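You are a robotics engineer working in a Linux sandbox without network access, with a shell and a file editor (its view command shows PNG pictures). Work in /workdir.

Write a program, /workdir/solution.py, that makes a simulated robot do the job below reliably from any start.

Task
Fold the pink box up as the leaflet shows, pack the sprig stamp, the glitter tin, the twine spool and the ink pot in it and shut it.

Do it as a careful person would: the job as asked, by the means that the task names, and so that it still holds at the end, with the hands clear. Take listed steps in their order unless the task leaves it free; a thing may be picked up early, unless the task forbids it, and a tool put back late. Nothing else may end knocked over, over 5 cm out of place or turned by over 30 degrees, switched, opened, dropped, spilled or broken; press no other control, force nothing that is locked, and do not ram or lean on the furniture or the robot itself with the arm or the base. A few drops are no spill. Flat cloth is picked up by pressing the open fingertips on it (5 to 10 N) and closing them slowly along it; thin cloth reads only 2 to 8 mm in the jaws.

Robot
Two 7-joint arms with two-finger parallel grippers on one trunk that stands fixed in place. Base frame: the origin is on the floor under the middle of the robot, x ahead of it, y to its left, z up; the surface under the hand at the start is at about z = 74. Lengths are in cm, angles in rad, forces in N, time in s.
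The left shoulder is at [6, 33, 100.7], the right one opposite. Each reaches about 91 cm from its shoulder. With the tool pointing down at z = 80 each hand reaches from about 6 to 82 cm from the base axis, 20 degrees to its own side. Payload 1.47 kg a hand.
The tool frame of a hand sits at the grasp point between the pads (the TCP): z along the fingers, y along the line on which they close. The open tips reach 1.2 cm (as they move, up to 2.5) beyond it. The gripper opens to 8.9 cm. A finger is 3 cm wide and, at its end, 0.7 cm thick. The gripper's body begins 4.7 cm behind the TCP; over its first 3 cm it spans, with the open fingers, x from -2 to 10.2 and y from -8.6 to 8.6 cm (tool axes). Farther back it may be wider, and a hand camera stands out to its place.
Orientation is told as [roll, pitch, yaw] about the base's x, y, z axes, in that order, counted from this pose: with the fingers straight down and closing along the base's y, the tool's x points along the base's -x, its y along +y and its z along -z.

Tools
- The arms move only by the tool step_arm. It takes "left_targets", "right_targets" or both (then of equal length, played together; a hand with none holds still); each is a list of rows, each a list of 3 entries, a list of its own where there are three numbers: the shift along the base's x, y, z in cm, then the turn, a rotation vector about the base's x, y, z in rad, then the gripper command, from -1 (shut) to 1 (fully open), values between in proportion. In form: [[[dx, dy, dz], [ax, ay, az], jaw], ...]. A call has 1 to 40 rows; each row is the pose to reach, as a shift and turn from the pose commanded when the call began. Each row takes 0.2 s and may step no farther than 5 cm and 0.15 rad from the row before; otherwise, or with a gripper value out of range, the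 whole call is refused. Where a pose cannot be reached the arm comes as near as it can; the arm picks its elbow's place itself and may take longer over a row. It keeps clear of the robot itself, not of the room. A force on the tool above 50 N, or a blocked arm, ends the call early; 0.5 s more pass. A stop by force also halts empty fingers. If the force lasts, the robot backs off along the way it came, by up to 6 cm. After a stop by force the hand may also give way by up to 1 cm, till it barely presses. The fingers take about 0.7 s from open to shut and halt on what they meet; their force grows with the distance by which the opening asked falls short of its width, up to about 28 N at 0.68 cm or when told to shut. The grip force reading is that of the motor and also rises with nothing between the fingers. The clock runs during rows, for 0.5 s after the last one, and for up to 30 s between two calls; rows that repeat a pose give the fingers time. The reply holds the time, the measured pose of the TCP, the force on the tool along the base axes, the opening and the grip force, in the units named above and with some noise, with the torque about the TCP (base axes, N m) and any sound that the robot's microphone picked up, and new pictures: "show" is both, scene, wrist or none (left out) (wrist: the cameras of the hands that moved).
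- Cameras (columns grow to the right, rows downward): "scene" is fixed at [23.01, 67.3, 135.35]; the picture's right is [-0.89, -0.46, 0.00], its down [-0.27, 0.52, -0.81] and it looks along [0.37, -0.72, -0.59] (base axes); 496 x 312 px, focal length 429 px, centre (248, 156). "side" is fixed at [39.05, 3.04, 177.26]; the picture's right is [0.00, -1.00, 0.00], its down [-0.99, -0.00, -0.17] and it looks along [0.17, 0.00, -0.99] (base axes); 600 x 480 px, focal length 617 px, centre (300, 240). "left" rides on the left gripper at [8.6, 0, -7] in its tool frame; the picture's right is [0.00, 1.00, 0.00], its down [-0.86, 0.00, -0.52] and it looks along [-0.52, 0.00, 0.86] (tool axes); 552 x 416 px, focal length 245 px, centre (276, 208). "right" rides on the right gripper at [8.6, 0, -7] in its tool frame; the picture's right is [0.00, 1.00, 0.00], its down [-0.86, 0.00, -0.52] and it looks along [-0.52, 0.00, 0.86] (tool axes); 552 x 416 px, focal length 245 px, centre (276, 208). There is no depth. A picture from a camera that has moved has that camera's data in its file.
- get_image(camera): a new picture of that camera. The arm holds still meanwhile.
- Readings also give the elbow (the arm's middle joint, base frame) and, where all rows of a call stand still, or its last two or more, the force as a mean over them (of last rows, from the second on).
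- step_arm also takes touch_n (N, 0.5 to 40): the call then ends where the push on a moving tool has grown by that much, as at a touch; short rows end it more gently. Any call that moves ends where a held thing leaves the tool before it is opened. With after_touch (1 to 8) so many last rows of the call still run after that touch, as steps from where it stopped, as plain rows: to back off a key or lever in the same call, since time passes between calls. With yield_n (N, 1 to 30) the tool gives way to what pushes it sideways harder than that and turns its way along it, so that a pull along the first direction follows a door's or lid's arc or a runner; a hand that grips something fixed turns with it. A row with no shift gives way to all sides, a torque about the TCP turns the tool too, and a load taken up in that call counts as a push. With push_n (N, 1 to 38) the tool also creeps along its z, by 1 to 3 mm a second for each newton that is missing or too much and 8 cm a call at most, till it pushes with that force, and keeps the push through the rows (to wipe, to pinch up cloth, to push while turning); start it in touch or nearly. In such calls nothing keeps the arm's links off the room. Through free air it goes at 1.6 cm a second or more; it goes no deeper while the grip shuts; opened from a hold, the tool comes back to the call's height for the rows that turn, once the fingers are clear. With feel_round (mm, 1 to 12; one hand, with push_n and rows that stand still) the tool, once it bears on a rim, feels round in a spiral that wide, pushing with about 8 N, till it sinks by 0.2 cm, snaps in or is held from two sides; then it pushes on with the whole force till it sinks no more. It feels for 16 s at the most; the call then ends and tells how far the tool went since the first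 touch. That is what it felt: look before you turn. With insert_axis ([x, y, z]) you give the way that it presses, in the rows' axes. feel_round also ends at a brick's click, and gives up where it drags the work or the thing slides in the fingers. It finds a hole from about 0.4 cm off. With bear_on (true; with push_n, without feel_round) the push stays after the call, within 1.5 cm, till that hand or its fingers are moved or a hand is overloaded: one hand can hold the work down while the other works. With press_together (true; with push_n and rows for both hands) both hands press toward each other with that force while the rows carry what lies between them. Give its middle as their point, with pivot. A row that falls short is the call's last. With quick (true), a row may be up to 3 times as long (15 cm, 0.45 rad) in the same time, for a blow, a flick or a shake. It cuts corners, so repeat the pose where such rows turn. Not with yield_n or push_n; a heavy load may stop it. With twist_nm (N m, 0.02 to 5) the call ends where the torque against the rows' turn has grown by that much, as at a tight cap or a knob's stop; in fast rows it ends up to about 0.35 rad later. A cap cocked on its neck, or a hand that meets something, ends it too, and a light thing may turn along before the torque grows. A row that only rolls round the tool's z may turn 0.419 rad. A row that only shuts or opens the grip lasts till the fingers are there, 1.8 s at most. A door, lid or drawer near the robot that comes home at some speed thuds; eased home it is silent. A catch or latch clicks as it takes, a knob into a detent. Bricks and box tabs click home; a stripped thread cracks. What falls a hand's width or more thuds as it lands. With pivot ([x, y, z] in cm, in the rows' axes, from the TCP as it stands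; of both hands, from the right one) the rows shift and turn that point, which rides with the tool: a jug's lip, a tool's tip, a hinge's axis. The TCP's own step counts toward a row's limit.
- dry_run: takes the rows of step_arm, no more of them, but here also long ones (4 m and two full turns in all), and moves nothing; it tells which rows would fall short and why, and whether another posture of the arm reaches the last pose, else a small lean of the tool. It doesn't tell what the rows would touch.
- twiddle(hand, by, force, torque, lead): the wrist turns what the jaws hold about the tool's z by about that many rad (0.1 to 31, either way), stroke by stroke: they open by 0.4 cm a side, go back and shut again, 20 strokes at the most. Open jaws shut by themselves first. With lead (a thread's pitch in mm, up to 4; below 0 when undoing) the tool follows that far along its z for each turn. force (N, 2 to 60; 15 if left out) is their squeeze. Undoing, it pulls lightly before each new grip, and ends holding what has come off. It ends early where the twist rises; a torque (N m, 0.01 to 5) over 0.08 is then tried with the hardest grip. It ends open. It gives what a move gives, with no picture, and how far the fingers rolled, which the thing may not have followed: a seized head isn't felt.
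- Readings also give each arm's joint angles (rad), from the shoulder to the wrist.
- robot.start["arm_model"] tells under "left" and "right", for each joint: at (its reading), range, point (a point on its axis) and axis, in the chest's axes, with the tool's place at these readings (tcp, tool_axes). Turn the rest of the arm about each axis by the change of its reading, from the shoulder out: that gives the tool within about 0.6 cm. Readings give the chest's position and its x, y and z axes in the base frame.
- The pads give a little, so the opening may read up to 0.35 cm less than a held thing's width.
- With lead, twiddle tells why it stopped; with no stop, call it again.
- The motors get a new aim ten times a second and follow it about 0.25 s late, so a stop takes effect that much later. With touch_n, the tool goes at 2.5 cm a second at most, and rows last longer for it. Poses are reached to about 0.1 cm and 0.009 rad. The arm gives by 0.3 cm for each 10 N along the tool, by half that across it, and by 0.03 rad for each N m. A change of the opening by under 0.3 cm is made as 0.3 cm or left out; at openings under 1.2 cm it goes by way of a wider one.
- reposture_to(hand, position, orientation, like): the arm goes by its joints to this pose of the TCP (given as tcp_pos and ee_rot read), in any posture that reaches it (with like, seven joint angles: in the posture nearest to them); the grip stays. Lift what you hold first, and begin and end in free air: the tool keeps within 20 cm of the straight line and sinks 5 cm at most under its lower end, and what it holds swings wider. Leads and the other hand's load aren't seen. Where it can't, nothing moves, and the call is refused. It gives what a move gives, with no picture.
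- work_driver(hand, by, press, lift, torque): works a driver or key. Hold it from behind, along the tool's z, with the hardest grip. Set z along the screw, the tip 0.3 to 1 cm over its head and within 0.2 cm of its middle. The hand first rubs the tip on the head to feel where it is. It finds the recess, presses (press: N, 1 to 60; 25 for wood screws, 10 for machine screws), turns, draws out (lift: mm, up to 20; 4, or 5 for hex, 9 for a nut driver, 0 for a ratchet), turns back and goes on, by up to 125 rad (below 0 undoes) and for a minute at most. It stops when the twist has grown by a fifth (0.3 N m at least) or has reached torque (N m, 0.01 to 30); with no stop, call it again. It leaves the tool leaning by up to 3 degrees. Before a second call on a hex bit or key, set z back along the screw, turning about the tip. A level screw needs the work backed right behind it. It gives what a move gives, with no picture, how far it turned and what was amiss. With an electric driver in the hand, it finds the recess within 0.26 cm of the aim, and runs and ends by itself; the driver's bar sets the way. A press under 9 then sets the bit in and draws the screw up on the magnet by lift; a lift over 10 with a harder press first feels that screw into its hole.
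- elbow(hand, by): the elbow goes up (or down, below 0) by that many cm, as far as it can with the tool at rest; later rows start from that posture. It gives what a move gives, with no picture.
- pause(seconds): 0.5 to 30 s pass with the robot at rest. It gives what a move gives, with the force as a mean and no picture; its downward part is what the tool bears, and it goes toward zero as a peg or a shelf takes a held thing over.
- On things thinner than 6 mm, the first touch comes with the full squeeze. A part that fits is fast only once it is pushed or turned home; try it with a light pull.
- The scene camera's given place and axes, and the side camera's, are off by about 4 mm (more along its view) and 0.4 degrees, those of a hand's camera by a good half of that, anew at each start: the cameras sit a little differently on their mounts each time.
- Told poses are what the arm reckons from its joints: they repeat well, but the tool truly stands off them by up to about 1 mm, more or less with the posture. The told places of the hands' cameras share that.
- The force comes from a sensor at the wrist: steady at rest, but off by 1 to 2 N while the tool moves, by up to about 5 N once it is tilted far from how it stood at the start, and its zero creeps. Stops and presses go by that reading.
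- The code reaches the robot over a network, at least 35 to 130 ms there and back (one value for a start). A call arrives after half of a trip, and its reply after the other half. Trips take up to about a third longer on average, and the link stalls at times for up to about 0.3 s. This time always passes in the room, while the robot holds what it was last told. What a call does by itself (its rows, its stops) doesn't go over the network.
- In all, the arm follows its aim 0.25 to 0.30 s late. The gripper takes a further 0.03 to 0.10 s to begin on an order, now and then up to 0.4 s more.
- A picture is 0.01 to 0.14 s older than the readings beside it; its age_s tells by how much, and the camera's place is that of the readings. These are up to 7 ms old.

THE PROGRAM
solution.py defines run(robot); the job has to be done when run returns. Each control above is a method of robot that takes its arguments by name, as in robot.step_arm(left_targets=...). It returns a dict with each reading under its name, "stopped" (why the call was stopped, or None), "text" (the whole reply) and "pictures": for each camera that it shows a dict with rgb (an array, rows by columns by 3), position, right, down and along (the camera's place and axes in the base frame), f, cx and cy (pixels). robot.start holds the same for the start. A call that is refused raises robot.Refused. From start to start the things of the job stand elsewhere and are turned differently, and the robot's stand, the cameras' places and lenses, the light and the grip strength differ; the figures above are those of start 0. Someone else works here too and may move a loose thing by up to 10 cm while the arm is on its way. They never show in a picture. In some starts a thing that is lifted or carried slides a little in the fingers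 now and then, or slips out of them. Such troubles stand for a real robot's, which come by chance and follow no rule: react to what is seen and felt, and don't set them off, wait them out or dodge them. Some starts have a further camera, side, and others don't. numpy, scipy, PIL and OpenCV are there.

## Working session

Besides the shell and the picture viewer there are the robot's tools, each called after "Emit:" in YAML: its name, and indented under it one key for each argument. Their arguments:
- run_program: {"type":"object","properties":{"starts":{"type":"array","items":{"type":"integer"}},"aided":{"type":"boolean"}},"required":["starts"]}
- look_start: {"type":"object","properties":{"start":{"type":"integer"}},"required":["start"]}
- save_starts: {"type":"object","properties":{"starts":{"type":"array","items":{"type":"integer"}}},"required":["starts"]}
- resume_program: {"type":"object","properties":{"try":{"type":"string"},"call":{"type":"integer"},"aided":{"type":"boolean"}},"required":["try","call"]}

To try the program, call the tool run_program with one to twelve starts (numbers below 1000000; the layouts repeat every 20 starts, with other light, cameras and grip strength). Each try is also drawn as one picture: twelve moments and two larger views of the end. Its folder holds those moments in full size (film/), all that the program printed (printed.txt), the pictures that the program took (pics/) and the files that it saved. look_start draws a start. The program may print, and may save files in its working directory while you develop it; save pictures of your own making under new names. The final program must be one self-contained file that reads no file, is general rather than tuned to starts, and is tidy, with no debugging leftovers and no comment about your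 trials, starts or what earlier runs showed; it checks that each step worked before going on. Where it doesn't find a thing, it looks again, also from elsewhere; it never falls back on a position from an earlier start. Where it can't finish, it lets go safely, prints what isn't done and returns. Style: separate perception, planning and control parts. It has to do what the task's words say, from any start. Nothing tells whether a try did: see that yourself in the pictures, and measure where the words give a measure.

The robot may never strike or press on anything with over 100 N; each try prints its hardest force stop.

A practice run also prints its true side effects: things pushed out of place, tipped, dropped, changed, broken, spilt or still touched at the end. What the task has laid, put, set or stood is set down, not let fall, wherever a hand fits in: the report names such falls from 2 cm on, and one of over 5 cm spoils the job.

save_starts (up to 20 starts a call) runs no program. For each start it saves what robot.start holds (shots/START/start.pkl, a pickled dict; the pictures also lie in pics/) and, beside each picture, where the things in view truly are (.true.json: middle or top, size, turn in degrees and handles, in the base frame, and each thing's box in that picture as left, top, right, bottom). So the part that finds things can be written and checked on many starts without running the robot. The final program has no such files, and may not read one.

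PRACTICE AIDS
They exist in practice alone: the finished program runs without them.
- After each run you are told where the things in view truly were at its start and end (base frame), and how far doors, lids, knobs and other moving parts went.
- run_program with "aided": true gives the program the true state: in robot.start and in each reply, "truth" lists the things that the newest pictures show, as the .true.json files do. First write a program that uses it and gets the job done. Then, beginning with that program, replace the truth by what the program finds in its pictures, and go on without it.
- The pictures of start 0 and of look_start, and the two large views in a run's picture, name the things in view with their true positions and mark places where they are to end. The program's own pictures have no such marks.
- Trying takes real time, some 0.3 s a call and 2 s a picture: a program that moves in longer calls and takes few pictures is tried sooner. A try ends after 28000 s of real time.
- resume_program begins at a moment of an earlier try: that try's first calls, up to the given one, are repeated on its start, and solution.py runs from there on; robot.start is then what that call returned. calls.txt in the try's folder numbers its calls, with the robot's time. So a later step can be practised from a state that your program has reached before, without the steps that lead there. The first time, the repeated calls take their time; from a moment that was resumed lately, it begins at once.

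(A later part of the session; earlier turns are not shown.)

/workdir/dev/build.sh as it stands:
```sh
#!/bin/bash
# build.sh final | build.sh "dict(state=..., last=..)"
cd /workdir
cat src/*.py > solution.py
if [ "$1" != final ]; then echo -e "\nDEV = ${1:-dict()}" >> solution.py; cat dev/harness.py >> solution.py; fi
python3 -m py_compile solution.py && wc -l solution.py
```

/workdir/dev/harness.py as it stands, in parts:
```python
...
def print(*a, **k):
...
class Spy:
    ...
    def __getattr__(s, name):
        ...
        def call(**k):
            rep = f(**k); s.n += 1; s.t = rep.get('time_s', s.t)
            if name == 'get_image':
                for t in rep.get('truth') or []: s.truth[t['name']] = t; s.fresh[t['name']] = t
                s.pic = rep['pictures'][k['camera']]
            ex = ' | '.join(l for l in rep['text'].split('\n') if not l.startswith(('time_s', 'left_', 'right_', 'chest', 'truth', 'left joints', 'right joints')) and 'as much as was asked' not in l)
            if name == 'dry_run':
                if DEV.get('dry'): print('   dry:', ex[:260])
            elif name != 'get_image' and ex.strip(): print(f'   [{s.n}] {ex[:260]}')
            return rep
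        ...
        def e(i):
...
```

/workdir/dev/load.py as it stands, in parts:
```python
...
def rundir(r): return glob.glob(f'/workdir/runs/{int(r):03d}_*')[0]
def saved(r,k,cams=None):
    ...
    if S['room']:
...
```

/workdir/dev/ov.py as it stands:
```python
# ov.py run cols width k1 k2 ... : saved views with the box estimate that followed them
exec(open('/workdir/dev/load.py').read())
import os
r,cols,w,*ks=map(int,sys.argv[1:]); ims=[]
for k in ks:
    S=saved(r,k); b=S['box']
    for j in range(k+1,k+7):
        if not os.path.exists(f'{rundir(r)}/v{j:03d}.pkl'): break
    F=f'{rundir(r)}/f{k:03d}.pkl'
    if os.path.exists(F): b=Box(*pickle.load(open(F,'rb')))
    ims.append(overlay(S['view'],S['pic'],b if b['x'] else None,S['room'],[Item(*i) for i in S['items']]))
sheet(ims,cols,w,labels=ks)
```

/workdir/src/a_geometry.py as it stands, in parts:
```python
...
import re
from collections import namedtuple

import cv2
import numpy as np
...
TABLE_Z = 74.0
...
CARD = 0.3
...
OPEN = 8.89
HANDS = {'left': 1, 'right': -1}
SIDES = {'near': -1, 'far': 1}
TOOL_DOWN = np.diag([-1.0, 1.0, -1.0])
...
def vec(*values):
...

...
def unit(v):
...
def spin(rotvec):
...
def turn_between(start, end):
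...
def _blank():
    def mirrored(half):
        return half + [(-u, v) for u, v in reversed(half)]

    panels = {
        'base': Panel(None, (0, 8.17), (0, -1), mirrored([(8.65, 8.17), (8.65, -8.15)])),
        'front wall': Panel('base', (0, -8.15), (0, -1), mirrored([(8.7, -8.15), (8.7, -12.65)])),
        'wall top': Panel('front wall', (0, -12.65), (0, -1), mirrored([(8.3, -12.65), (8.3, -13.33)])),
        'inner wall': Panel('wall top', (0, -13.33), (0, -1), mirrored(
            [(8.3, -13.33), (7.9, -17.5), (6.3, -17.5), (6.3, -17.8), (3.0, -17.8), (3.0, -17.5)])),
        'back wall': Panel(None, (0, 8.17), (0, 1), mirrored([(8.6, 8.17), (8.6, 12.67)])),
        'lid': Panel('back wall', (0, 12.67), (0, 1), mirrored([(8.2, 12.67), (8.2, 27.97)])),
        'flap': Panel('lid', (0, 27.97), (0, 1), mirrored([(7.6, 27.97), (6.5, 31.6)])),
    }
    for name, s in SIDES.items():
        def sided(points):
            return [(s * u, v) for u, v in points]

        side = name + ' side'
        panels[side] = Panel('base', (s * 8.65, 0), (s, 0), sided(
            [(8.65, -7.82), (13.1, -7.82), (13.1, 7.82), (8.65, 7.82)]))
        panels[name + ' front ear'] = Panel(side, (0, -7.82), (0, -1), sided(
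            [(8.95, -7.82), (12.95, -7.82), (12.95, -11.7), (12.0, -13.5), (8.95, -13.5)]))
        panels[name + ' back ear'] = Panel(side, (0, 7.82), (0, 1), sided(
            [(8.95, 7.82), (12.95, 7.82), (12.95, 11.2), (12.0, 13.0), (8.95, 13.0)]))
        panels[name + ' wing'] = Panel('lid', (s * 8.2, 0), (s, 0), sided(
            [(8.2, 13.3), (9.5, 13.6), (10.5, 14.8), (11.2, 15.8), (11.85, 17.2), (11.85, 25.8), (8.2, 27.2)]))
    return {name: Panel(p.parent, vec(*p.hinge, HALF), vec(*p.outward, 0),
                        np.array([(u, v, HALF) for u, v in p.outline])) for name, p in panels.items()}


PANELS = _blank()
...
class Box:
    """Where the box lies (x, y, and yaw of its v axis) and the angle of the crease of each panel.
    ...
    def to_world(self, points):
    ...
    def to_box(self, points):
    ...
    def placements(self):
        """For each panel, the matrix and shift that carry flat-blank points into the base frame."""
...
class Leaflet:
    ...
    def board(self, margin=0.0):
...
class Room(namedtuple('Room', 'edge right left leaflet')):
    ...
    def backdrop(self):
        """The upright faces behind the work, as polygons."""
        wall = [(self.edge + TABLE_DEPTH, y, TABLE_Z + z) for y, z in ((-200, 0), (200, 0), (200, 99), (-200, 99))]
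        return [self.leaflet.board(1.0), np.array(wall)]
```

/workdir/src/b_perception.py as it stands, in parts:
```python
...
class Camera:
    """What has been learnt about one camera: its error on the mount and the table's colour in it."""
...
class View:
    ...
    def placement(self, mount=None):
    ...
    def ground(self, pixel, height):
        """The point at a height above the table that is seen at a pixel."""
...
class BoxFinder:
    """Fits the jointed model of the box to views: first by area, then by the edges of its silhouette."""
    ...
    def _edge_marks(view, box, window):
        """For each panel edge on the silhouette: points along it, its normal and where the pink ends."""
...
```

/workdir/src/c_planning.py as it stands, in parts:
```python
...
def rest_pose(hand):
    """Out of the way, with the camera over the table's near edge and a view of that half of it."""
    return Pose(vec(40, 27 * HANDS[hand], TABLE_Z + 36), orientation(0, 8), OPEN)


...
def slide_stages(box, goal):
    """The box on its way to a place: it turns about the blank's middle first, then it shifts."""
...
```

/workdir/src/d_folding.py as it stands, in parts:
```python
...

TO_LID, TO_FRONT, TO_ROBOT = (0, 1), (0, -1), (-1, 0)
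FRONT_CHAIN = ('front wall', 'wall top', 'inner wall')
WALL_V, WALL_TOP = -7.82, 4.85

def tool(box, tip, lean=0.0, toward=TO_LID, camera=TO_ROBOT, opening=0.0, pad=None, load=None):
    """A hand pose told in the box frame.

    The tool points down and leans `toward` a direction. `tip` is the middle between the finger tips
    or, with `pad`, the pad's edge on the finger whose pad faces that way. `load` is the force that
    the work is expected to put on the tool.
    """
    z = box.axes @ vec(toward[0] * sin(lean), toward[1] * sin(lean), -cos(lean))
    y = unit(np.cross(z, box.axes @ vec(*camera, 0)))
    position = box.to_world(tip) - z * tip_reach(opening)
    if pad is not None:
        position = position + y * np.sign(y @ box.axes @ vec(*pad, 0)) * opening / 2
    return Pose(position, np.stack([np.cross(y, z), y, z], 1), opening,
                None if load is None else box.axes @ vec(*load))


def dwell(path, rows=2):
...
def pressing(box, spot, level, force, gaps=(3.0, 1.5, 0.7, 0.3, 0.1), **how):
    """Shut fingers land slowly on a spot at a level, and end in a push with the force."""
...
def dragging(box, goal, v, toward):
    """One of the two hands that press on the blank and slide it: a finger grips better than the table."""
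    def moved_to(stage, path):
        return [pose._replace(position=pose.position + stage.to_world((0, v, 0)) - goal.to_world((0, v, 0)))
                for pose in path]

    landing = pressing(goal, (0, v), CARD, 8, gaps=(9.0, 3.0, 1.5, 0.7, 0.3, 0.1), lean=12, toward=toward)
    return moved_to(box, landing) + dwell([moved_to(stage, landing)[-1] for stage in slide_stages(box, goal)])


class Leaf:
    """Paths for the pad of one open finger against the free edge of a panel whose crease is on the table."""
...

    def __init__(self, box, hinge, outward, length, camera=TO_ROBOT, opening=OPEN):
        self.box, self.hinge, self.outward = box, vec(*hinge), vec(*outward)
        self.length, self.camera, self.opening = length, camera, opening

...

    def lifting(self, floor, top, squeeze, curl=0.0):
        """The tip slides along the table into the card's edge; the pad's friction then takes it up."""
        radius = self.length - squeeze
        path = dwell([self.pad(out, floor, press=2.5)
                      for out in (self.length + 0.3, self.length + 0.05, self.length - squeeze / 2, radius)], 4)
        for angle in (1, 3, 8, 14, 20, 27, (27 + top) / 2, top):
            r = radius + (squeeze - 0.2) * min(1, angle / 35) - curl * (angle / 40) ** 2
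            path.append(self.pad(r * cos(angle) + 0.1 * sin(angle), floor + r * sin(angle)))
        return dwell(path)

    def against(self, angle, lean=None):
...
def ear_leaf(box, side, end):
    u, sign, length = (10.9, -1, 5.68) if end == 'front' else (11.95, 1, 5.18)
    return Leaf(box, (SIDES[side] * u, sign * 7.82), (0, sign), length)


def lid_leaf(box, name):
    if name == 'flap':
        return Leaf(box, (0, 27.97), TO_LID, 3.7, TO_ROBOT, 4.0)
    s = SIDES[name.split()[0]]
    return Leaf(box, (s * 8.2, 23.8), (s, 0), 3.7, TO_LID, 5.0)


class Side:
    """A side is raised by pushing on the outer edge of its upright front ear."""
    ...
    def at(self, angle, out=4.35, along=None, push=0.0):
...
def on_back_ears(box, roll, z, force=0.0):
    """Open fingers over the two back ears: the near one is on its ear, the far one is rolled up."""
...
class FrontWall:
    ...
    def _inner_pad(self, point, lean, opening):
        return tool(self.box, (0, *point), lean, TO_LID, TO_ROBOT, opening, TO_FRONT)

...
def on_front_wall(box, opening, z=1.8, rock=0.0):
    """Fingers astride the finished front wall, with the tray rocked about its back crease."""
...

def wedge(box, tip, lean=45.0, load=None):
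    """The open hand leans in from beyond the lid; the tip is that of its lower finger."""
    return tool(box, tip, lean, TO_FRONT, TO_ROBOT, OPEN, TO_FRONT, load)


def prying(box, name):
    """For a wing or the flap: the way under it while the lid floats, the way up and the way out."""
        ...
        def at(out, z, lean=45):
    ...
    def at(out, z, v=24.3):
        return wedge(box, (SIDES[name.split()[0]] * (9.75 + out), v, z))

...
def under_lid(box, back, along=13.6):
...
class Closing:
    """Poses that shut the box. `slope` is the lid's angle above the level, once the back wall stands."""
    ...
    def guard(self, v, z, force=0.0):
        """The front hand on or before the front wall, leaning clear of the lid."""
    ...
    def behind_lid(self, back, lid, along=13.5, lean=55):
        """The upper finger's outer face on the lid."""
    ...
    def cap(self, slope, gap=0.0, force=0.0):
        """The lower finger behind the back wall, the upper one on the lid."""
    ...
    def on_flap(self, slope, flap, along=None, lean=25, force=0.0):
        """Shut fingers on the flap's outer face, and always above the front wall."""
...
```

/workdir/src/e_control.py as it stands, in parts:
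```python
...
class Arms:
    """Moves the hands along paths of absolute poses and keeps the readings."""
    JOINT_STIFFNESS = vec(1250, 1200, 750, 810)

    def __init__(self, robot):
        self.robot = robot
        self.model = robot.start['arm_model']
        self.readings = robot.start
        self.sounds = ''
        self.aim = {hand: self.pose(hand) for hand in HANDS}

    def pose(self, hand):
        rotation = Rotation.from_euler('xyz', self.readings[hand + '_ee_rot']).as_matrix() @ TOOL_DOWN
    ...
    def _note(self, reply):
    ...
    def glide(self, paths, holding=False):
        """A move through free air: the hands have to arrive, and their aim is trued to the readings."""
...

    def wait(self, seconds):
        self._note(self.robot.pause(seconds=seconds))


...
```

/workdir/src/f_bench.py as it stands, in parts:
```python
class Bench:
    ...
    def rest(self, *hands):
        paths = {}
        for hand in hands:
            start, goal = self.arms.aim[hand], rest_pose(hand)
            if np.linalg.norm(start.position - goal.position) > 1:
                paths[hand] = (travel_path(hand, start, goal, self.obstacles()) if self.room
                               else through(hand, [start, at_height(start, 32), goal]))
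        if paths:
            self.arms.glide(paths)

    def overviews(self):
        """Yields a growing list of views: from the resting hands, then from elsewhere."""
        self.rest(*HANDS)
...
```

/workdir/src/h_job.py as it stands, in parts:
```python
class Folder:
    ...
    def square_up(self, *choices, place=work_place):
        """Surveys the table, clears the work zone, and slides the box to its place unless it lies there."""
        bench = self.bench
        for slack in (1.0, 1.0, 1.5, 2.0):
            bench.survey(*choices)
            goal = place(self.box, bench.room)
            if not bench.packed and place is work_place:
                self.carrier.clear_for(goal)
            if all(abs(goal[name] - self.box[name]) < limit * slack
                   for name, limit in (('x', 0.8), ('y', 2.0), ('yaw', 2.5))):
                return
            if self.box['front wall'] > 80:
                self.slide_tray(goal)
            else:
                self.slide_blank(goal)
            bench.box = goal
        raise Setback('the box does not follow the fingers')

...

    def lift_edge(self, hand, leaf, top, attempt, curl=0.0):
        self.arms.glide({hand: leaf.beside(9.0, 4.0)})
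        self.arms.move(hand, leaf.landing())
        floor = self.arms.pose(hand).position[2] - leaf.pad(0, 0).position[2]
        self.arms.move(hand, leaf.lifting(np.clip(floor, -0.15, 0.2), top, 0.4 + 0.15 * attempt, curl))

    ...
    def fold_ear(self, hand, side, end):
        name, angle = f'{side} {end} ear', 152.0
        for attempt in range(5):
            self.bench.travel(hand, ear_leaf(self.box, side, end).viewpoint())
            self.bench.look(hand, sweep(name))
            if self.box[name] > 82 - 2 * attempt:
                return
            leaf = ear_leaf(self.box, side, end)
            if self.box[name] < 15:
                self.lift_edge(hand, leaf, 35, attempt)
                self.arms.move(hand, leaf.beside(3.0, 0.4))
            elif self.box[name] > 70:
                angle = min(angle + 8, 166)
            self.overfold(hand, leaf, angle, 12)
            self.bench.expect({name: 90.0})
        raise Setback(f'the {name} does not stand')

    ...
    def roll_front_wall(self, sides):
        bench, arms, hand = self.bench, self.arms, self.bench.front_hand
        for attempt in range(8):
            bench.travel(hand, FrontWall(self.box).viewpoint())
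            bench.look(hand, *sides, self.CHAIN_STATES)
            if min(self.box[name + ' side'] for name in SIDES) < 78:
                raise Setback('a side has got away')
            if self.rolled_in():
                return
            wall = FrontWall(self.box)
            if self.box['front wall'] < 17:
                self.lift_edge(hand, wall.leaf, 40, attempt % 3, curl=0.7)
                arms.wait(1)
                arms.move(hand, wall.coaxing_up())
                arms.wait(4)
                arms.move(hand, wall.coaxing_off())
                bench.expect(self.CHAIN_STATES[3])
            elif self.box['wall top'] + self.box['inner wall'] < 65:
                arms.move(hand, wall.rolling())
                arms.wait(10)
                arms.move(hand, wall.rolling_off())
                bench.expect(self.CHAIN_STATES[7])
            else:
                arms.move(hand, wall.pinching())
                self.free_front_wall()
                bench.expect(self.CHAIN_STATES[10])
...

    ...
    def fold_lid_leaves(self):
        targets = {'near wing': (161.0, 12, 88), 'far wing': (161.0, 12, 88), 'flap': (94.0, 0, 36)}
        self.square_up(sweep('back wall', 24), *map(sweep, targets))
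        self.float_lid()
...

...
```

View /workdir/runs/051_start1/film.png

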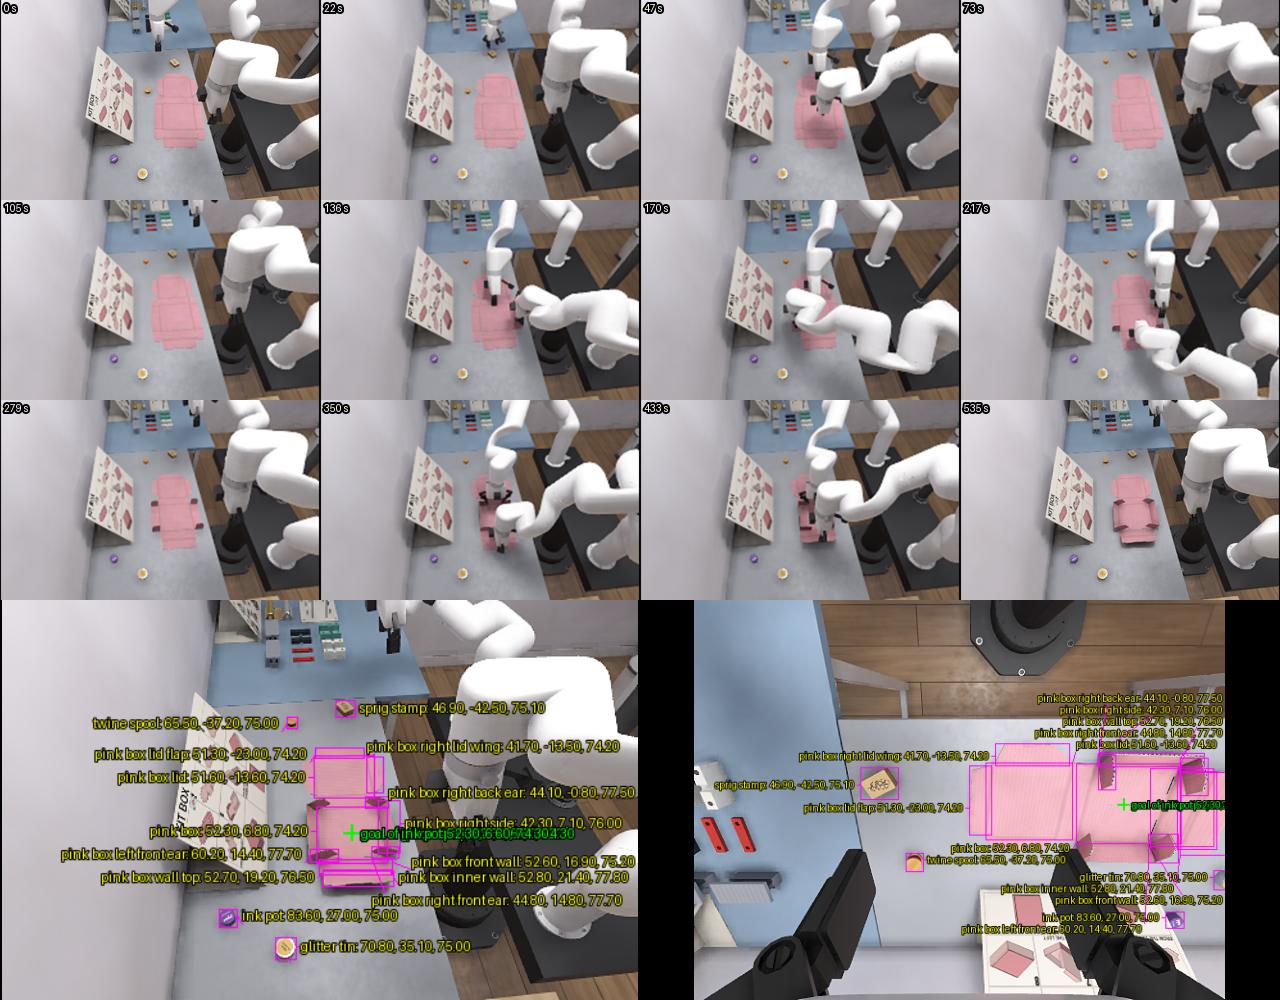

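```bash
cd /workdir; cat dev/load.py; python3 - <<'E'
import pickle,numpy as np
np.set_printoptions(precision=2,suppress=True,linewidth=200)
for k in (1,5,9,17,20,22,24,29,32,33,35,36,40,41,47):
    d=pickle.load(open(f'runs/051_start1/v{k:03d}.pkl','rb'))
    print(k,d['name'],np.array(d['rd']['left_joint angles']),d['rd']['left_elbow'],np.array(d['rd']['right_joint angles']))
print(d['truth']['pink box'])
s=pickle.load(open('shots/1/start.pkl','rb'))
for h in ('left','right'): print(s['arm_model'][h]['range'], s['arm_model'][h]['axis'])
E
```

```text
import glob,json,pickle,sys,time
for f in sorted(glob.glob('/workdir/src/*.py')): exec(compile(open(f).read(),f,'exec'))
np.set_printoptions(precision=2,suppress=True,linewidth=200)
from PIL import Image
def pose_of(rd,h): return Pose(np.array(rd[h+'_tcp_pos']),Rotation.from_euler('xyz',rd[h+'_ee_rot']).as_matrix()@TOOL_DOWN,max(0,rd[h+'_opening']))
def view_of(pic,rd,name,cam): return View(pic,cam,pose_of(rd,name) if name in HANDS else None,[pose_of(rd,h) for h in HANDS if h!=name])
def truth_of(s):
    T={}
    for f in glob.glob(f'/workdir/shots/{s}/pics/*.true.json'):
        for t in json.load(open(f))['things']: T[t['name']]=t
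    return T
def rundir(r): return glob.glob(f'/workdir/runs/{int(r):03d}_*')[0]
def saved(r,k,cams=None):
    S=pickle.load(open(f'{rundir(r)}/v{k:03d}.pkl','rb')); c=(cams or {}).get(S['name'])
    if c is None: c=Camera(); c.mount,c.white=S['cams'][S['name']]
    S['view']=view_of(S['pic'],S['rd'],S['name'],c); S['box']=Box(*S['box'])
    if S['room']:
        lf=Leaflet(0,0,0); lf.origin,lf.axes=S['room'][1:]; S['room']=Room(*S['room'][0],lf)
    return S
def overlay(view,pic,box=None,room=None,items=(),k=2):
    im=cv2.resize(np.asarray(pic['rgb'],np.uint8),None,fx=k,fy=k,interpolation=cv2.INTER_CUBIC)
    m=cv2.resize(view.clear.astype(np.uint8),None,fx=k,fy=k,interpolation=0); cv2.drawContours(im,cv2.findContours(m,cv2.RETR_LIST,2)[0],-1,(255,255,0),1)
    eye,ax=view.placement()
    def poly(P,c):
        for a,b in zip(P,np.roll(P,-1,0)):
            q=a+(b-a)*np.linspace(0,1,12)[:,None]; q=q[(q-eye)@ax[:,2]>1]
            if len(q)>1: cv2.polylines(im,[np.round(((view.pixels(q)+.5)*k-.5)*8).astype(np.int32)],False,c,1,cv2.LINE_AA,3)
    if box:
        for P in box.outlines(eye).values(): poly(P,(0,60,255))
    if room: poly(room.leaflet.board(),(0,160,0))
    for s in items:
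        P=footprint(ITEMS[s.name],s.yaw)+s.position+UP*ITEMS[s.name].height; poly(P[cv2.convexHull(view.pixels(P).astype(np.float32),returnPoints=False).ravel()],(0,160,0))
    return im
def sheet(ims,cols,w,out='/workdir/v/m.png',labels=None):
    ims=[cv2.resize(i,(w,int(w*416/552)),interpolation=cv2.INTER_AREA) for i in ims]
    for i,l in zip(ims,labels or []): cv2.putText(i,str(l),(4,18),0,.6,(255,255,0),2)
    ims+=[ims[0]*0]*(-len(ims)%cols)
    Image.fromarray(np.vstack([np.hstack(ims[i:i+cols]) for i in range(0,len(ims),cols)])).save(out)
1 left [ 1.23 -0.52 -0.79  1.95 -0.29  1.7  -2.62] [5.68, 45.01, 127.91] [-1.77  0.61  2.29  1.94 -0.37  1.73 -2.54]
5 left [ 0.99  0.26 -0.58  2.13  0.48  0.77 -3.06] [14.8, 24.88, 127.9] [-0.96  0.55  1.38  2.25 -0.52  0.76 -2.39]
9 left [ 0.08 -0.33  0.07  1.97  0.04  1.64 -3.  ] [1.59, 33.0, 130.1] [-1.73  0.63  2.27  1.94 -0.39  1.75 -2.51]
17 left [ 0.74 -0.37 -0.47  1.96 -0.12  1.65 -2.83] [3.1, 38.9, 129.69] [ 0.11 -0.33  0.04  1.97  0.03  1.63 -2.99]
20 left [ 0.87 -0.01 -0.33  2.45  0.06  0.68 -2.69] [10.4, 30.51, 130.01] [ 2.5  -1.08 -2.07  2.11 -0.89  0.34 -2.23]
22 left [-0.3   0.79  0.87  1.57 -0.62  1.07 -2.45] [29.4, 35.99, 118.9] [ 2.5  -1.08 -2.07  2.12 -0.89  0.34 -2.22]
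24 left [-1.1   0.88  1.32  2.23 -0.41  0.63 -2.78] [21.19, 51.63, 118.31] [ 2.31 -0.63 -1.73  2.04 -0.7   1.11 -2.2 ]
29 left [-1.76  0.61  2.28  1.94 -0.37  1.74 -2.54] [7.29, 47.42, 126.7] [ 1.97 -1.15 -0.88  1.88 -0.76  2.09 -2.06]
32 left [-2.09 -0.79  2.13  1.72  0.98  1.13 -1.94] [21.29, 15.52, 119.31] [ 2.34 -1.68 -1.73  2.04 -1.54  0.88 -1.94]
33 left [-1.2  -0.31  1.57  2.47  0.79  0.76 -1.85] [7.71, 22.79, 128.6] [ 2.34 -1.68 -1.74  2.04 -1.54  0.87 -1.94]
35 left [-1.87 -0.56  2.    1.94  0.83  1.08 -1.87] [15.7, 17.79, 124.4] [ 2.98 -0.65 -2.26  1.99 -0.94  0.76  2.9 ]
36 left [-2.2  -0.21  2.43  2.13  0.18  0.86 -3.06] [14.71, 27.01, 128.5] [ 2.98 -0.79 -2.23  1.81 -0.76  0.94  2.69]
40 left [-2.54 -0.17  2.78  2.14  0.08  0.84 -3.  ] [15.01, 29.12, 128.79] [ 2.99 -0.79 -2.24  1.83 -0.78  0.92  2.71]
41 left [-2.17  0.43  2.52  1.96 -0.19  1.67 -2.74] [3.9, 41.5, 129.09] [ 2.16 -1.34 -0.79  1.84 -0.87  2.27 -1.9 ]
47 left [-2.37 -0.18  2.61  2.13  0.13  0.85 -3.03] [14.89, 28.08, 128.7] [ 2.96 -0.81 -2.2   1.81 -0.78  0.94  2.7 ]
{'name': 'pink box', 'centre': [52.2, 6.7, 74.1], 'size': [17.3, 16.3, 0.3], 'yaw': 178.0, 'tilt': 0, 'foot_top_z': [74.0, 74.3]}
[[-3.05433, 3.05433], [-2.02458, 2.05949], [-3.05433, 3.05433], [-0.05236, 3.15905], [-3.05433, 3.05433], [-1.65806, 3.10669], [-3.05433, 3.05433]] [[0.0, 0.0, -1.0], [0.9565, 0.2916, 0.0], [0.1288, -0.4226, -0.8971], [0.444, 0.8335, -0.3288], [-0.8321, 0.5197, 0.1936], [0.5297, 0.8482, 0.0001], [-0.0003, 0.0001, 1.0]]
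[[-3.05433, 3.05433], [-2.02458, 2.05949], [-3.05433, 3.05433], [-0.05236, 3.15905], [-3.05433, 3.05433], [-1.65806, 3.10669], [-3.05433, 3.05433]] [[0.0, 0.0, 1.0], [0.7919, 0.6106, 0.0], [0.3043, -0.3947, 0.8669], [-0.2945, 0.8265, 0.4797], [0.8418, 0.462, -0.2793], [-0.4811, 0.8767, 0.0], [-0.0002, -0.0001, -1.0]]
```

```bash
cd /workdir
cat > dev/ik.py <<'E'
exec(open('/workdir/dev/load.py').read())
from scipy.optimize import least_squares
ST=pickle.load(open('/workdir/shots/1/start.pkl','rb')); M=ST['arm_model']; CH=np.array(ST['chest position'])
def fk(h,q):
    m=M[h]; R=np.eye(3); t=np.zeros(3); pts=[]
    for p,a,z,x in zip(m['point'],m['axis'],m['at'],q):
        p=R@p+t; a=unit(R@a); T=spin(a*(x-z)); R,t=T@R,T@(t-p)+p; pts.append(p+CH)
    return R@m['tcp']+t+CH, R@np.array(m['tool_axes']).T, pts
def ik(h,pose,j3=0.0):
    best=None
    for j5 in (0,1.2,-1.2):
      for j7 in (-2.5,0,2.5):
        def r(x):
            p,R,_=fk(h,np.insert(x,2,j3)); return np.concatenate([(p-pose.position)/20,turn_between(R,pose.rotation)])
        s=least_squares(r,[0.3,0.2,1.9,j5,1.0,j7],max_nfev=40)
        if s.cost<1e-6:
            q=np.insert(s.x,2,j3); q=(q+np.pi)%(2*np.pi)-np.pi
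            if q[3]>0 and (best is None or abs(q[4])<abs(best[4])): best=q
            if best is not None and abs(best[4])<1.6: return best
    return best
if __name__=='__main__':
  print(fk('left',ST['left_joint angles'])[:2])
  for x in (36,47,58):
    b=Box(dict(x=x,y=6.9,yaw=270)); F,L='left','right'; C=Closing(b); print('x',x)
    for n,h,p in [('rest',F,rest_pose(F)),('Nfe',F,ear_leaf(b,'near','front').against(30)),('Ffe',F,ear_leaf(b,'far','front').against(30)),
      ('Nfe152',F,ear_leaf(b,'near','front').against(152)),('Ffe152',F,ear_leaf(b,'far','front').against(152)),
      ('holdF',F,tool(b,(0,-7,0),35)),('holdL',L,tool(b,(0,7,0),35,TO_FRONT)),('dragL',L,tool(b,(0,19,0),12,TO_FRONT)),('side',F,Side(b,'near').at(0)),('ears',L,on_back_ears(b,12,3)),
      ('roll',F,tool(b,(0,-20.5,9),15)),('rock',F,on_front_wall(b,1,rock=42)),('lidpress',F,tool(b,(0,18,0),35)),('pryN',L,prying(b,'near wing')[0][0]),('pryF',L,prying(b,'far wing')[0][0]),('pryflap',L,prying(b,'flap')[0][0]),
      ('wingN',L,lid_leaf(b,'near wing').against(160)),('wingF',L,lid_leaf(b,'far wing').against(160)),('flap',L,lid_leaf(b,'flap').against(10)),('under',L,under_lid(b,90)),('guard',F,C.guard(-9,3)),('behind',L,C.behind_lid(32,0,22)),('cap43',L,C.cap(43)),('cap0',L,C.cap(0)),('onflap',F,C.on_flap(19,35,8))]:
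        print(f'{n:9}',h[0],ik(h,p))
E
python3 dev/ik.py
```

```text
(array([ 44.45,  23.21, 104.41]), array([[-1., -0.,  0.],
       [-0.,  1., -0.],
       [-0., -0., -1.]]))
x 36
rest      l [ 0.16 -0.32  0.    1.96  0.02  1.64 -2.98]
Nfe       l [ 0.74 -0.27  0.    3.01  0.09  0.37 -2.48]
Ffe       l [ 0.4   0.26  0.    2.35  0.08  0.51 -2.82]
Nfe152    l [ 0.99 -0.17  0.    2.9   0.98  0.22 -3.09]
Ffe152    l [0.51 0.28 0.   2.29 0.67 0.49 3.06]
holdF     l [0.33 0.1  0.   2.7  1.38 0.59 2.19]
holdL     r [ 0.34  0.52  0.    2.36 -1.61 -0.57 -1.11]
dragL     r [ 0.59  0.07  0.    2.7   0.61  0.31 -3.12]
side      l [ 0.68 -0.28  0.    3.    0.51  0.33 -1.37]
ears      r [ 0.85  0.15  0.    2.48 -0.41  0.4   2.79]
roll      l [ 0.02 -0.38  0.    2.79  0.38  0.77  2.88]
rock      l [ 0.94  0.32  0.    1.95 -0.4   1.51 -2.04]
lidpress  l [0.93 0.43 0.   2.22 1.63 0.35 2.54]
pryN      r [-0.45  0.04  0.    2.87 -2.2  -0.91 -1.3 ]
pryF      r [-0.02  0.14  0.    2.33  1.    0.99  2.41]
pryflap   r [-0.21 -0.21  0.    2.72  0.91  1.07  2.3 ]
wingN     r [ 0.45 -0.18  0.    2.95 -1.15  0.16  3.14]
wingF     r [0.38 0.25 0.   2.29 0.16 0.92 1.84]
flap      r [ 0.32 -0.05  0.    2.81  0.11  0.37 -2.93]
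under     r [ 0.66 -0.28  0.    2.53  1.11  0.67  2.96]
guard     l [0.14 0.01 0.   2.73 1.28 0.76 2.16]
behind    r [-0.41  0.01  0.    2.63  0.93  1.22  2.06]
cap43     r [ 0.31  0.49  0.    2.41 -1.48 -0.79 -1.25]
cap0      r [ 0.85  0.24  0.    2.35  0.21  0.46 -2.47]
onflap    l [ 0.13 -0.28  0.    2.79  0.71  0.7   2.71]
x 47
rest      l [ 0.16 -0.32  0.    1.96  0.02  1.64 -2.98]
Nfe       l [ 0.52  0.02  0.    2.7   0.1   0.4  -2.71]
Ffe       l [ 0.32  0.52  0.    1.93  0.07  0.68 -2.88]
Nfe152    l [0.69 0.05 0.   2.62 0.83 0.36 3.06]
Ffe152    l [0.39 0.54 0.   1.89 0.53 0.65 3.11]
holdF     l [0.22 0.33 0.   2.35 1.15 0.66 2.35]
holdL     r [0.54 0.44 0.   2.19 1.3  0.54 2.52]
dragL     r [ 0.43  0.3   0.    2.35  0.46  0.44 -3.13]
side      l [ 0.47  0.02  0.    2.66  0.49  0.41 -1.54]
ears      r [ 0.69  0.35  0.    2.2  -0.31  0.45  2.53]
roll      l [ 0.02 -0.01  0.    2.42  0.38  0.76  2.87]
rock      l [ 0.79  0.53  0.    1.63 -0.49  1.55 -2.19]
lidpress  l [0.74 0.59 0.   1.97 1.27 0.46 2.74]
pryN      r [-0.02 -0.28  0.    2.79  1.02  0.97  2.36]
pryF      r [-0.02  0.44  0.    1.91  0.94  1.07  2.52]
pryflap   r [-0.15  0.12  0.    2.35  0.93  1.06  2.35]
wingN     r [ 0.32  0.09  0.    2.66 -0.99  0.12  2.86]
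wingF     r [0.3  0.53 0.   1.85 0.11 1.09 1.8 ]
flap      r [ 0.23  0.22  0.    2.43  0.09  0.48 -2.99]
under     r [0.48 0.03 0.   2.2  1.05 0.8  2.9 ]
guard     l [0.09 0.28 0.   2.37 1.15 0.82 2.28]
behind    r [-0.31  0.28  0.    2.27  0.98  1.22  2.17]
cap43     r [0.49 0.35 0.   2.21 1.46 0.72 2.38]
cap0      r [ 0.69  0.44  0.    2.03  0.2   0.59 -2.61]
onflap    l [0.09 0.07 0.   2.42 0.68 0.74 2.7 ]
x 58
rest      l [ 0.16 -0.32  0.    1.96  0.02  1.64 -2.98]
Nfe       l [ 0.4   0.27  0.    2.35  0.08  0.51 -2.82]
Ffe       l [ 0.26  0.85  0.    1.37  0.05  0.92 -2.91]
Nfe152    l [0.5  0.29 0.   2.29 0.67 0.49 3.06]
Ffe152    l [ 0.31  0.86  0.    1.33  0.42  0.89 -3.09]
holdF     l [0.16 0.58 0.   1.95 0.96 0.76 2.53]
holdL     r [0.42 0.67 0.   1.82 1.03 0.66 2.71]
dragL     r [ 0.32  0.55  0.    1.93  0.35  0.62 -3.1 ]
side      l [ 0.35  0.28  0.    2.29  0.4   0.53 -1.57]
ears      r [ 0.58  0.58  0.    1.83 -0.21  0.57  2.32]
roll      l [0.01 0.31 0.   1.99 0.35 0.86 2.92]
rock      l [ 0.68  0.85  0.    1.13 -0.55  1.67 -2.37]
lidpress  l [0.59 0.81 0.   1.59 0.98 0.61 2.94]
pryN      r [-0.02  0.07  0.    2.42  1.01  0.98  2.39]
pryF      r [-0.03  0.78  0.    1.36  0.86  1.2   2.7 ]
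pryflap   r [-0.13  0.42  0.    1.93  0.89  1.12  2.47]
wingN     r [ 0.29  0.32  0.    2.36 -0.6   0.17  2.43]
wingF     r [0.25 0.88 0.   1.24 0.08 1.35 1.79]
flap      r [ 0.18  0.49  0.    2.01  0.07  0.64 -3.02]
under     r [0.37 0.34 0.   1.79 0.96 0.93 2.94]
guard     l [0.06 0.54 0.   1.96 1.01 0.91 2.44]
behind    r [-0.25  0.55  0.    1.86  0.98  1.28  2.31]
cap43     r [0.38 0.6  0.   1.83 1.25 0.82 2.56]
cap0      r [ 0.57  0.7   0.    1.59  0.17  0.78 -2.69]
onflap    l [0.06 0.37 0.   2.   0.6  0.84 2.78]
```

```bash
cd /workdir; cat > dev/res.py <<'E'
exec(open('/workdir/dev/load.py').read())
r=int(sys.argv[1]); ks=list(map(int,sys.argv[2:]))
last=pickle.load(open(f'{rundir(r)}/s1.pkl','rb')); cams={}
for n,(m,w) in last['cams'].items(): c=cams[n]=Camera(); c.mount,c.white=m.copy(),w
box=Box(*last['box']); print(box.origin,box['yaw'])
acc={}
for k in ks:
    S=saved(r,k,cams); v=S['view']; eye=v.placement()[0]; placed=box.placements()
    for name,flat,normal,seen in BoxFinder._edge_marks(v,box,4):
        if len(flat)<3: continue
        d=unit((flat[-1]-flat[0])*(1,1,0)); n=np.array([d[1],-d[0],0]); 
        if n@(flat.mean(0)-PANELS[name].outline.mean(0))<0: n=-n
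        g=box.to_box([v.ground(p,CARD) for p in seen]); e=box.to_box(eye)
        off=(g-flat)@n; slope=((e-flat)@n/(e[2]-0.3))
        acc.setdefault((name,tuple(n[:2].round(1))),[]).append((k,np.median(off),slope.mean(),np.linalg.norm(e-flat.mean(0))))
for key,L in acc.items(): print(f'{key[0]:15}{np.array(key[1])}',' '.join(f'{o:+.2f}({s:+.1f})' for k,o,s,d in L))
E
python3 dev/res.py 51 11 12 13 14 15 16 17 18; python3 dev/ov.py 51 3 520 11 12 13 22 36 40
```

```text
[51.84  6.81 74.  ] 267.9867502911349
inner wall     [ 0. -1.] +0.20(-0.5) +0.18(-0.5) +0.03(-0.8) +0.03(-0.8) +0.03(-0.8) -0.01(-1.2) +0.18(+0.0) +0.23(+0.0) +0.21(+0.0) +0.15(-1.2) +0.16(-1.2)
inner wall     [-1.  -0.1] +0.10(+0.1) +0.12(-0.4) +0.23(+0.3) -0.01(+0.1)
flap           [1.  0.3] +0.08(-1.0) +0.06(-0.5) -0.02(-0.9) +0.27(-0.5)
flap           [0. 1.] -0.05(-1.2) +0.05(-0.5) +0.27(-0.8) +0.04(-1.2) +0.12(+0.1)
near side      [-1. -0.] +0.00(-0.0) -0.04(-0.5) +0.00(-0.6) +0.04(-0.0) -0.05(-0.5) +0.04(-0.6) +0.15(+0.2) -0.08(+0.1)
near front ear [-1.  0.] -0.05(-0.0) -0.03(-0.5) +0.01(-0.0) -0.08(-0.4) -0.00(-0.6) +0.11(+0.2) -0.11(+0.1)
near front ear [-0.9 -0.5] +0.02(-0.2) +0.13(+0.2) -0.14(-0.4)
near front ear [ 0. -1.] +0.28(-0.4) +0.10(-0.6) +0.29(+0.1) +0.16(-1.1)
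near back ear  [-1.  0.] -0.03(-0.0) -0.08(-0.5) -0.04(-0.5) -0.03(-0.0) -0.07(-0.4) -0.01(-0.6) +0.14(+0.2) -0.16(+0.1)
near back ear  [-0.9  0.5] -0.14(-0.2) -0.15(-0.4) -0.10(-0.7) +0.02(+0.1) +0.12(-0.5) +0.02(-0.2) -0.09(+0.4)
near back ear  [-0.  1.] -0.10(-0.6) -0.06(-0.1) +0.02(-0.6) +0.23(+0.2) +0.26(-0.4) +0.44(+0.0) +0.01(-0.7) +0.24(+0.5)
near wing      [-1. -0.] +0.03(+0.0) -0.01(-0.4) +0.01(-0.5) -0.01(+0.0) +0.05(-0.5) +0.18(+0.2) -0.12(+0.2)
near wing      [-0.4  0.9] -0.05(-0.9) +0.13(-0.3) +0.07(-0.9) +0.17(+0.2)
far side       [1. 0.] +0.01(-0.9) +0.01(-0.6) -0.02(-0.9) -0.03(-0.6) -0.06(-0.8) +0.22(-0.7)
far front ear  [ 1. -0.] -0.07(-0.9) -0.08(-0.6) -0.07(-0.8) +0.26(-0.7)
far front ear  [ 0.9 -0.5] -0.00(-0.9) -0.06(-1.3) -0.09(-0.6) +0.18(-1.1)
far front ear  [ 0. -1.] +0.25(-0.4) +0.03(-1.1) +0.25(+0.1) +0.21(-1.1)
far wing       [1. 0.] +0.06(-0.8) -0.00(-0.5) -0.00(-0.8) -0.05(-0.7) +0.22(-0.7)
far wing       [0.4 0.9] -0.00(-1.2) +0.10(-0.6) +0.26(-0.7) +0.05(-1.2) +0.22(-0.1)
far back ear   [1. 0.] -0.04(-0.6) -0.01(-0.9) -0.05(-0.6)
far back ear   [0.9 0.5] -0.12(-0.5) -0.03(-0.7)
far back ear   [-0.  1.] -0.02(-0.1) +0.20(+0.2) +0.00(-0.7)
inner wall     [ 1.  -0.1] +0.09(-0.5) +0.09(-0.8) +0.06(-0.6) +0.28(-0.7)
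flap           [-1.   0.3] +0.07(+0.0) +0.19(-0.5) +0.22(-0.0) -0.03(+0.3)
lid            [ 1. -0.] -0.02(-0.6)
```

View /workdir/v/m.png

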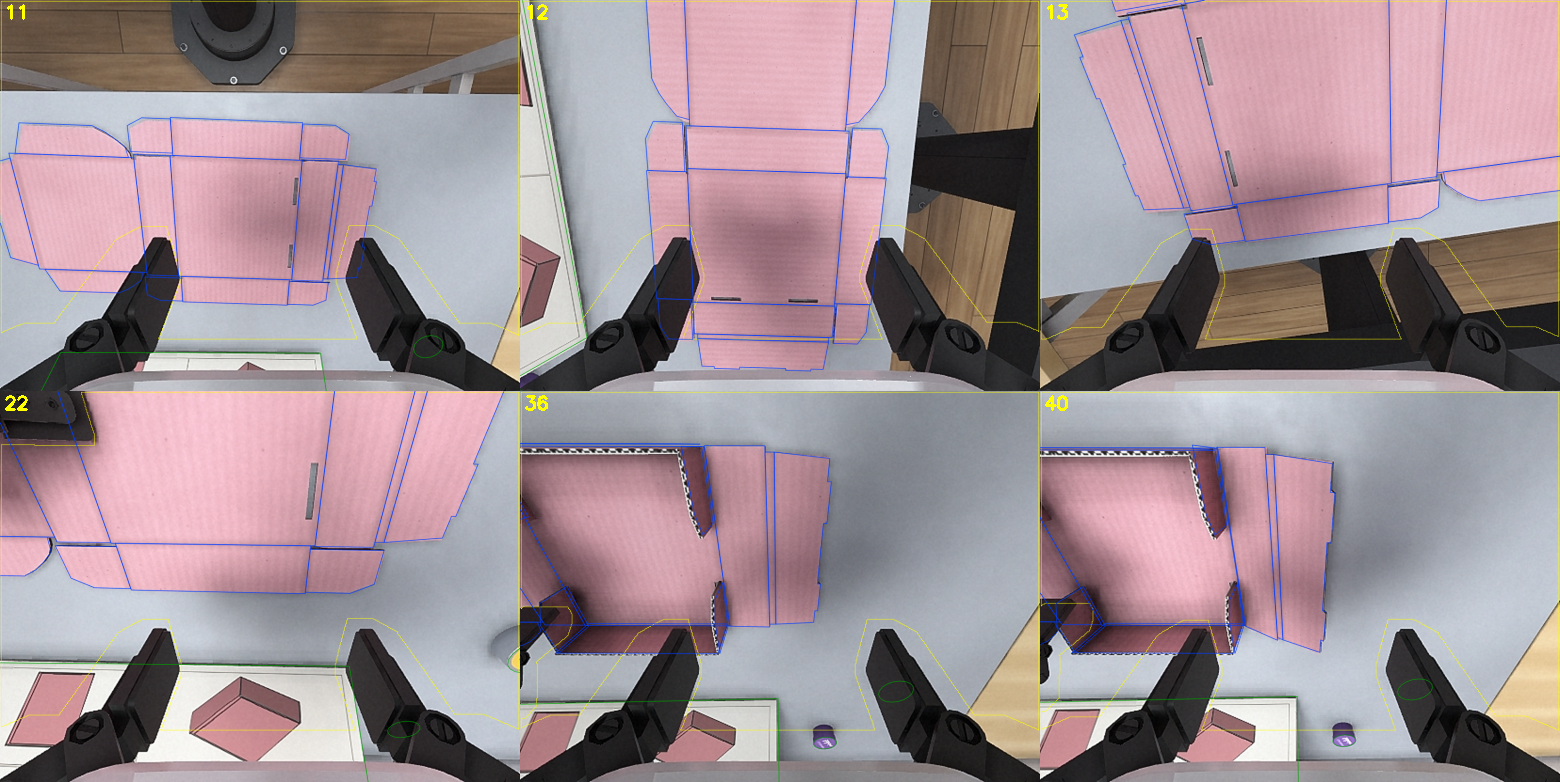

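```bash
cd /workdir
cat > dev/ed.py <<'E'
def sub(f,a,b,n=1):
    p='/workdir/src/'+[x for x in __import__('os').listdir('/workdir/src') if x.startswith(f)][0]; s=open(p).read()
    assert s.count(a)>=1 and (n==0 or s.count(a)==n),(f,a[:60],s.count(a)); open(p,'w').write(s.replace(a,b))
E
python3 - <<'E'
exec(open('/workdir/dev/ed.py').read())
sub('a',"[(8.3, -13.33), (7.9, -17.5), (6.3, -17.5), (6.3, -17.8), (3.0, -17.8), (3.0, -17.5)]","[(8.3, -13.33), (7.9, -17.62), (6.3, -17.62), (6.3, -17.92), (3.0, -17.92), (3.0, -17.62)]")
sub('a',"(12.0, -13.5), (8.95, -13.5)","(12.0, -13.65), (8.95, -13.65)")
sub('a','''        """The upright faces behind the work, as polygons."""
''','''        """The leaflet, the wall and the floor, as polygons."""
''')
sub('a',"        return [self.leaflet.board(1.0), np.array(wall)]","""        floor = [(self.edge - gap, y, TABLE_Z) for gap, y in ((9, -200), (9, 200), (200, 200), (200, -200))]
        return [self.leaflet.board(1.0), np.array(wall), np.array(floor)]""")
sub('c',"TABLE_Z + 36), orientation(0, 8), OPEN)","TABLE_Z + 36), orientation(10 * HANDS[hand], 8), OPEN)")
sub('d',"TO_LID, TO_FRONT, TO_ROBOT = (0, 1), (0, -1), (-1, 0)","TO_LID, TO_FRONT, TO_ROBOT, AWAY = (0, 1), (0, -1), (-1, 0), (1, 0)")
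sub('d',"toward=TO_LID, camera=TO_ROBOT, opening=0.0","toward=TO_LID, camera=AWAY, opening=0.0")
sub('d','''    the work is expected to put on the tool.
''','''    the work is expected to put on the tool. The wrist has the most play with the camera turned away
    from the robot.
''')
sub('d','''    def moved_to(stage, path):
        return [pose._replace(position=pose.position + stage.to_world((0, v, 0)) - goal.to_world((0, v, 0)))
                for pose in path]

    landing = pressing(goal, (0, v), CARD, 8, gaps=(9.0, 3.0, 1.5, 0.7, 0.3, 0.1), lean=12, toward=toward)
    return moved_to(box, landing) + dwell([moved_to(stage, landing)[-1] for stage in slide_stages(box, goal)])
''','''    landings = [pressing(stage, (0, v), CARD, 8, gaps=(9.0, 3.0, 1.5, 0.7, 0.3, 0.1), lean=12, toward=toward)
                for stage in [box] + slide_stages(box, goal)]
    return landings[0] + dwell([landing[-1] for landing in landings[1:]])
''')
sub('d',"length, camera=TO_ROBOT, opening=OPEN)","length, camera=AWAY, opening=OPEN)")
sub('d','''    def lifting(self, floor, top, squeeze, curl=0.0):
        """The tip slides along the table into the card's edge; the pad's friction then takes it up."""''',
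'''    def lifting(self, floor, top, squeeze, curl):
        """The tip slides along the table into the card's edge; the pad's friction then takes it up.

        `curl` is how much the card's chord shortens on the way.
        """''')
sub('d',"r = radius + (squeeze - 0.2) * min(1, angle / 35) - curl * (angle / 40) ** 2","r = radius - curl * (angle / top) ** 2")
sub('d',"    return Leaf(box, (SIDES[side] * u, sign * 7.82), (0, sign), length)","    return Leaf(box, (SIDES[side] * u, sign * 7.82), (0, sign), length, INWARD[side])")
sub('d',"FRONT_CHAIN = (","INWARD = {'near': AWAY, 'far': TO_ROBOT}\nFRONT_CHAIN = (")
sub('d',"TO_LID, 3.7, TO_ROBOT, 4.0)","TO_LID, 3.7, AWAY, 4.0)")
sub('d',"lean, TO_LID, TO_ROBOT, opening, TO_FRONT)","lean, TO_LID, AWAY, opening, TO_FRONT)")
sub('d',"def wedge(box, tip, lean=45.0, load=None):","def wedge(box, tip, lean=45.0, load=None, camera=AWAY):")
sub('d',"lean, TO_FRONT, TO_ROBOT, OPEN, TO_FRONT, load)","lean, TO_FRONT, camera, OPEN, TO_FRONT, load)")
sub('d',"""        return wedge(box, (SIDES[name.split()[0]] * (9.75 + out), v, z))""","""        side = name.split()[0]
        return wedge(box, (SIDES[side] * (9.75 + out), v, z), camera=INWARD[side])""")
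sub('a',"SIDES = {'near': -1, 'far': 1}","SIDES = {'far': 1, 'near': -1}")
sub('e',"    JOINT_STIFFNESS = vec(1250, 1200, 750, 810)\n","    JOINT_STIFFNESS = vec(1250, 1200, 750, 810)\n    EASY_POSTURE = [0.2, -0.3, 0.0, 2.0, 0.0, 1.6, -2.8]\n")
sub('e',"    def wait(self, seconds):",'''    def unwind(self, hand):
        """High over the table: takes a shoulder that has wound itself round back to an easy posture."""
        if abs(self.readings[hand + '_joint angles'][2]) > 1.0:
            self._note(self.robot.elbow(hand=hand, by=10))
            with suppress(self.robot.Refused):
                self._note(self.robot.reposture_to(hand=hand, position=self.readings[hand + '_tcp_pos'],
                                                   orientation=self.readings[hand + '_ee_rot'], like=self.EASY_POSTURE))
            self.aim[hand] = self.pose(hand)

    def wait(self, seconds):''')
sub('a',"from collections import namedtuple\n","from collections import namedtuple\nfrom contextlib import suppress\n")
sub('f',"""        if paths:
            self.arms.glide(paths)
""","""        if paths:
            self.arms.glide(paths)
        for hand in paths:
            self.arms.unwind(hand)
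""")
sub('h',"('y', 2.0), ('yaw', 2.5)","('y', 2.0), ('yaw', 3.0)")
sub('h',"def lift_edge(self, hand, leaf, top, attempt, curl=0.0):","def lift_edge(self, hand, leaf, top, squeeze, curl):")
sub('h',"top, 0.4 + 0.15 * attempt, curl))","top, squeeze, curl))")
sub('h',"self.lift_edge(hand, leaf, 35, attempt)","self.lift_edge(hand, leaf, 35, 0.4 + 0.15 * attempt, -0.2)")
sub('h',"self.lift_edge(hand, wall.leaf, 40, attempt % 3, curl=0.7)","self.lift_edge(hand, wall.leaf, 40, 0.5 + 0.15 * (attempt % 3), 0.5)")
sub('h',"targets = {'near wing': (161.0, 12, 88), 'far wing': (161.0, 12, 88), 'flap'","targets = {'far wing': (161.0, 12, 88), 'near wing': (161.0, 12, 88), 'flap'")
E
python3 - <<'E'
import re
p='/workdir/dev/harness.py'; s=open(p).read()
s=s.replace("            rep = f(**k); s.n += 1;","            try: rep = f(**k)\n            except s.Refused as e: s.n += 1; print(f'   [{s.n}] {name} REFUSED', str(e)[:200]); raise\n            s.n += 1;")
s=s.replace("            elif name != 'get_image' and","            elif name == 'reposture_to': print(f'   [{s.n}] reposture', k['hand'], np.array(rep[k['hand'] + '_joint angles']), ex[:100])\n            elif name != 'get_image' and")
open(p,'w').write(s)
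E
grep -n "" runs/051_start1/calls.txt | sed -n '115,122p' | cut -c1-150; dev/build.sh "dict(retries=1,state='/workdir/runs/051_start1/s2.pkl')"
```

```text
115:115 270.7 s step_arm
116:116 272.4 s step_arm
117:117 275.4 s step_arm
118:118 276.5 s pause
119:119 279.2 s step_arm
120:120 279.4 s get_image
121:121 279.6 s get_image
122:122 283.4 s step_arm
2054 solution.py
```

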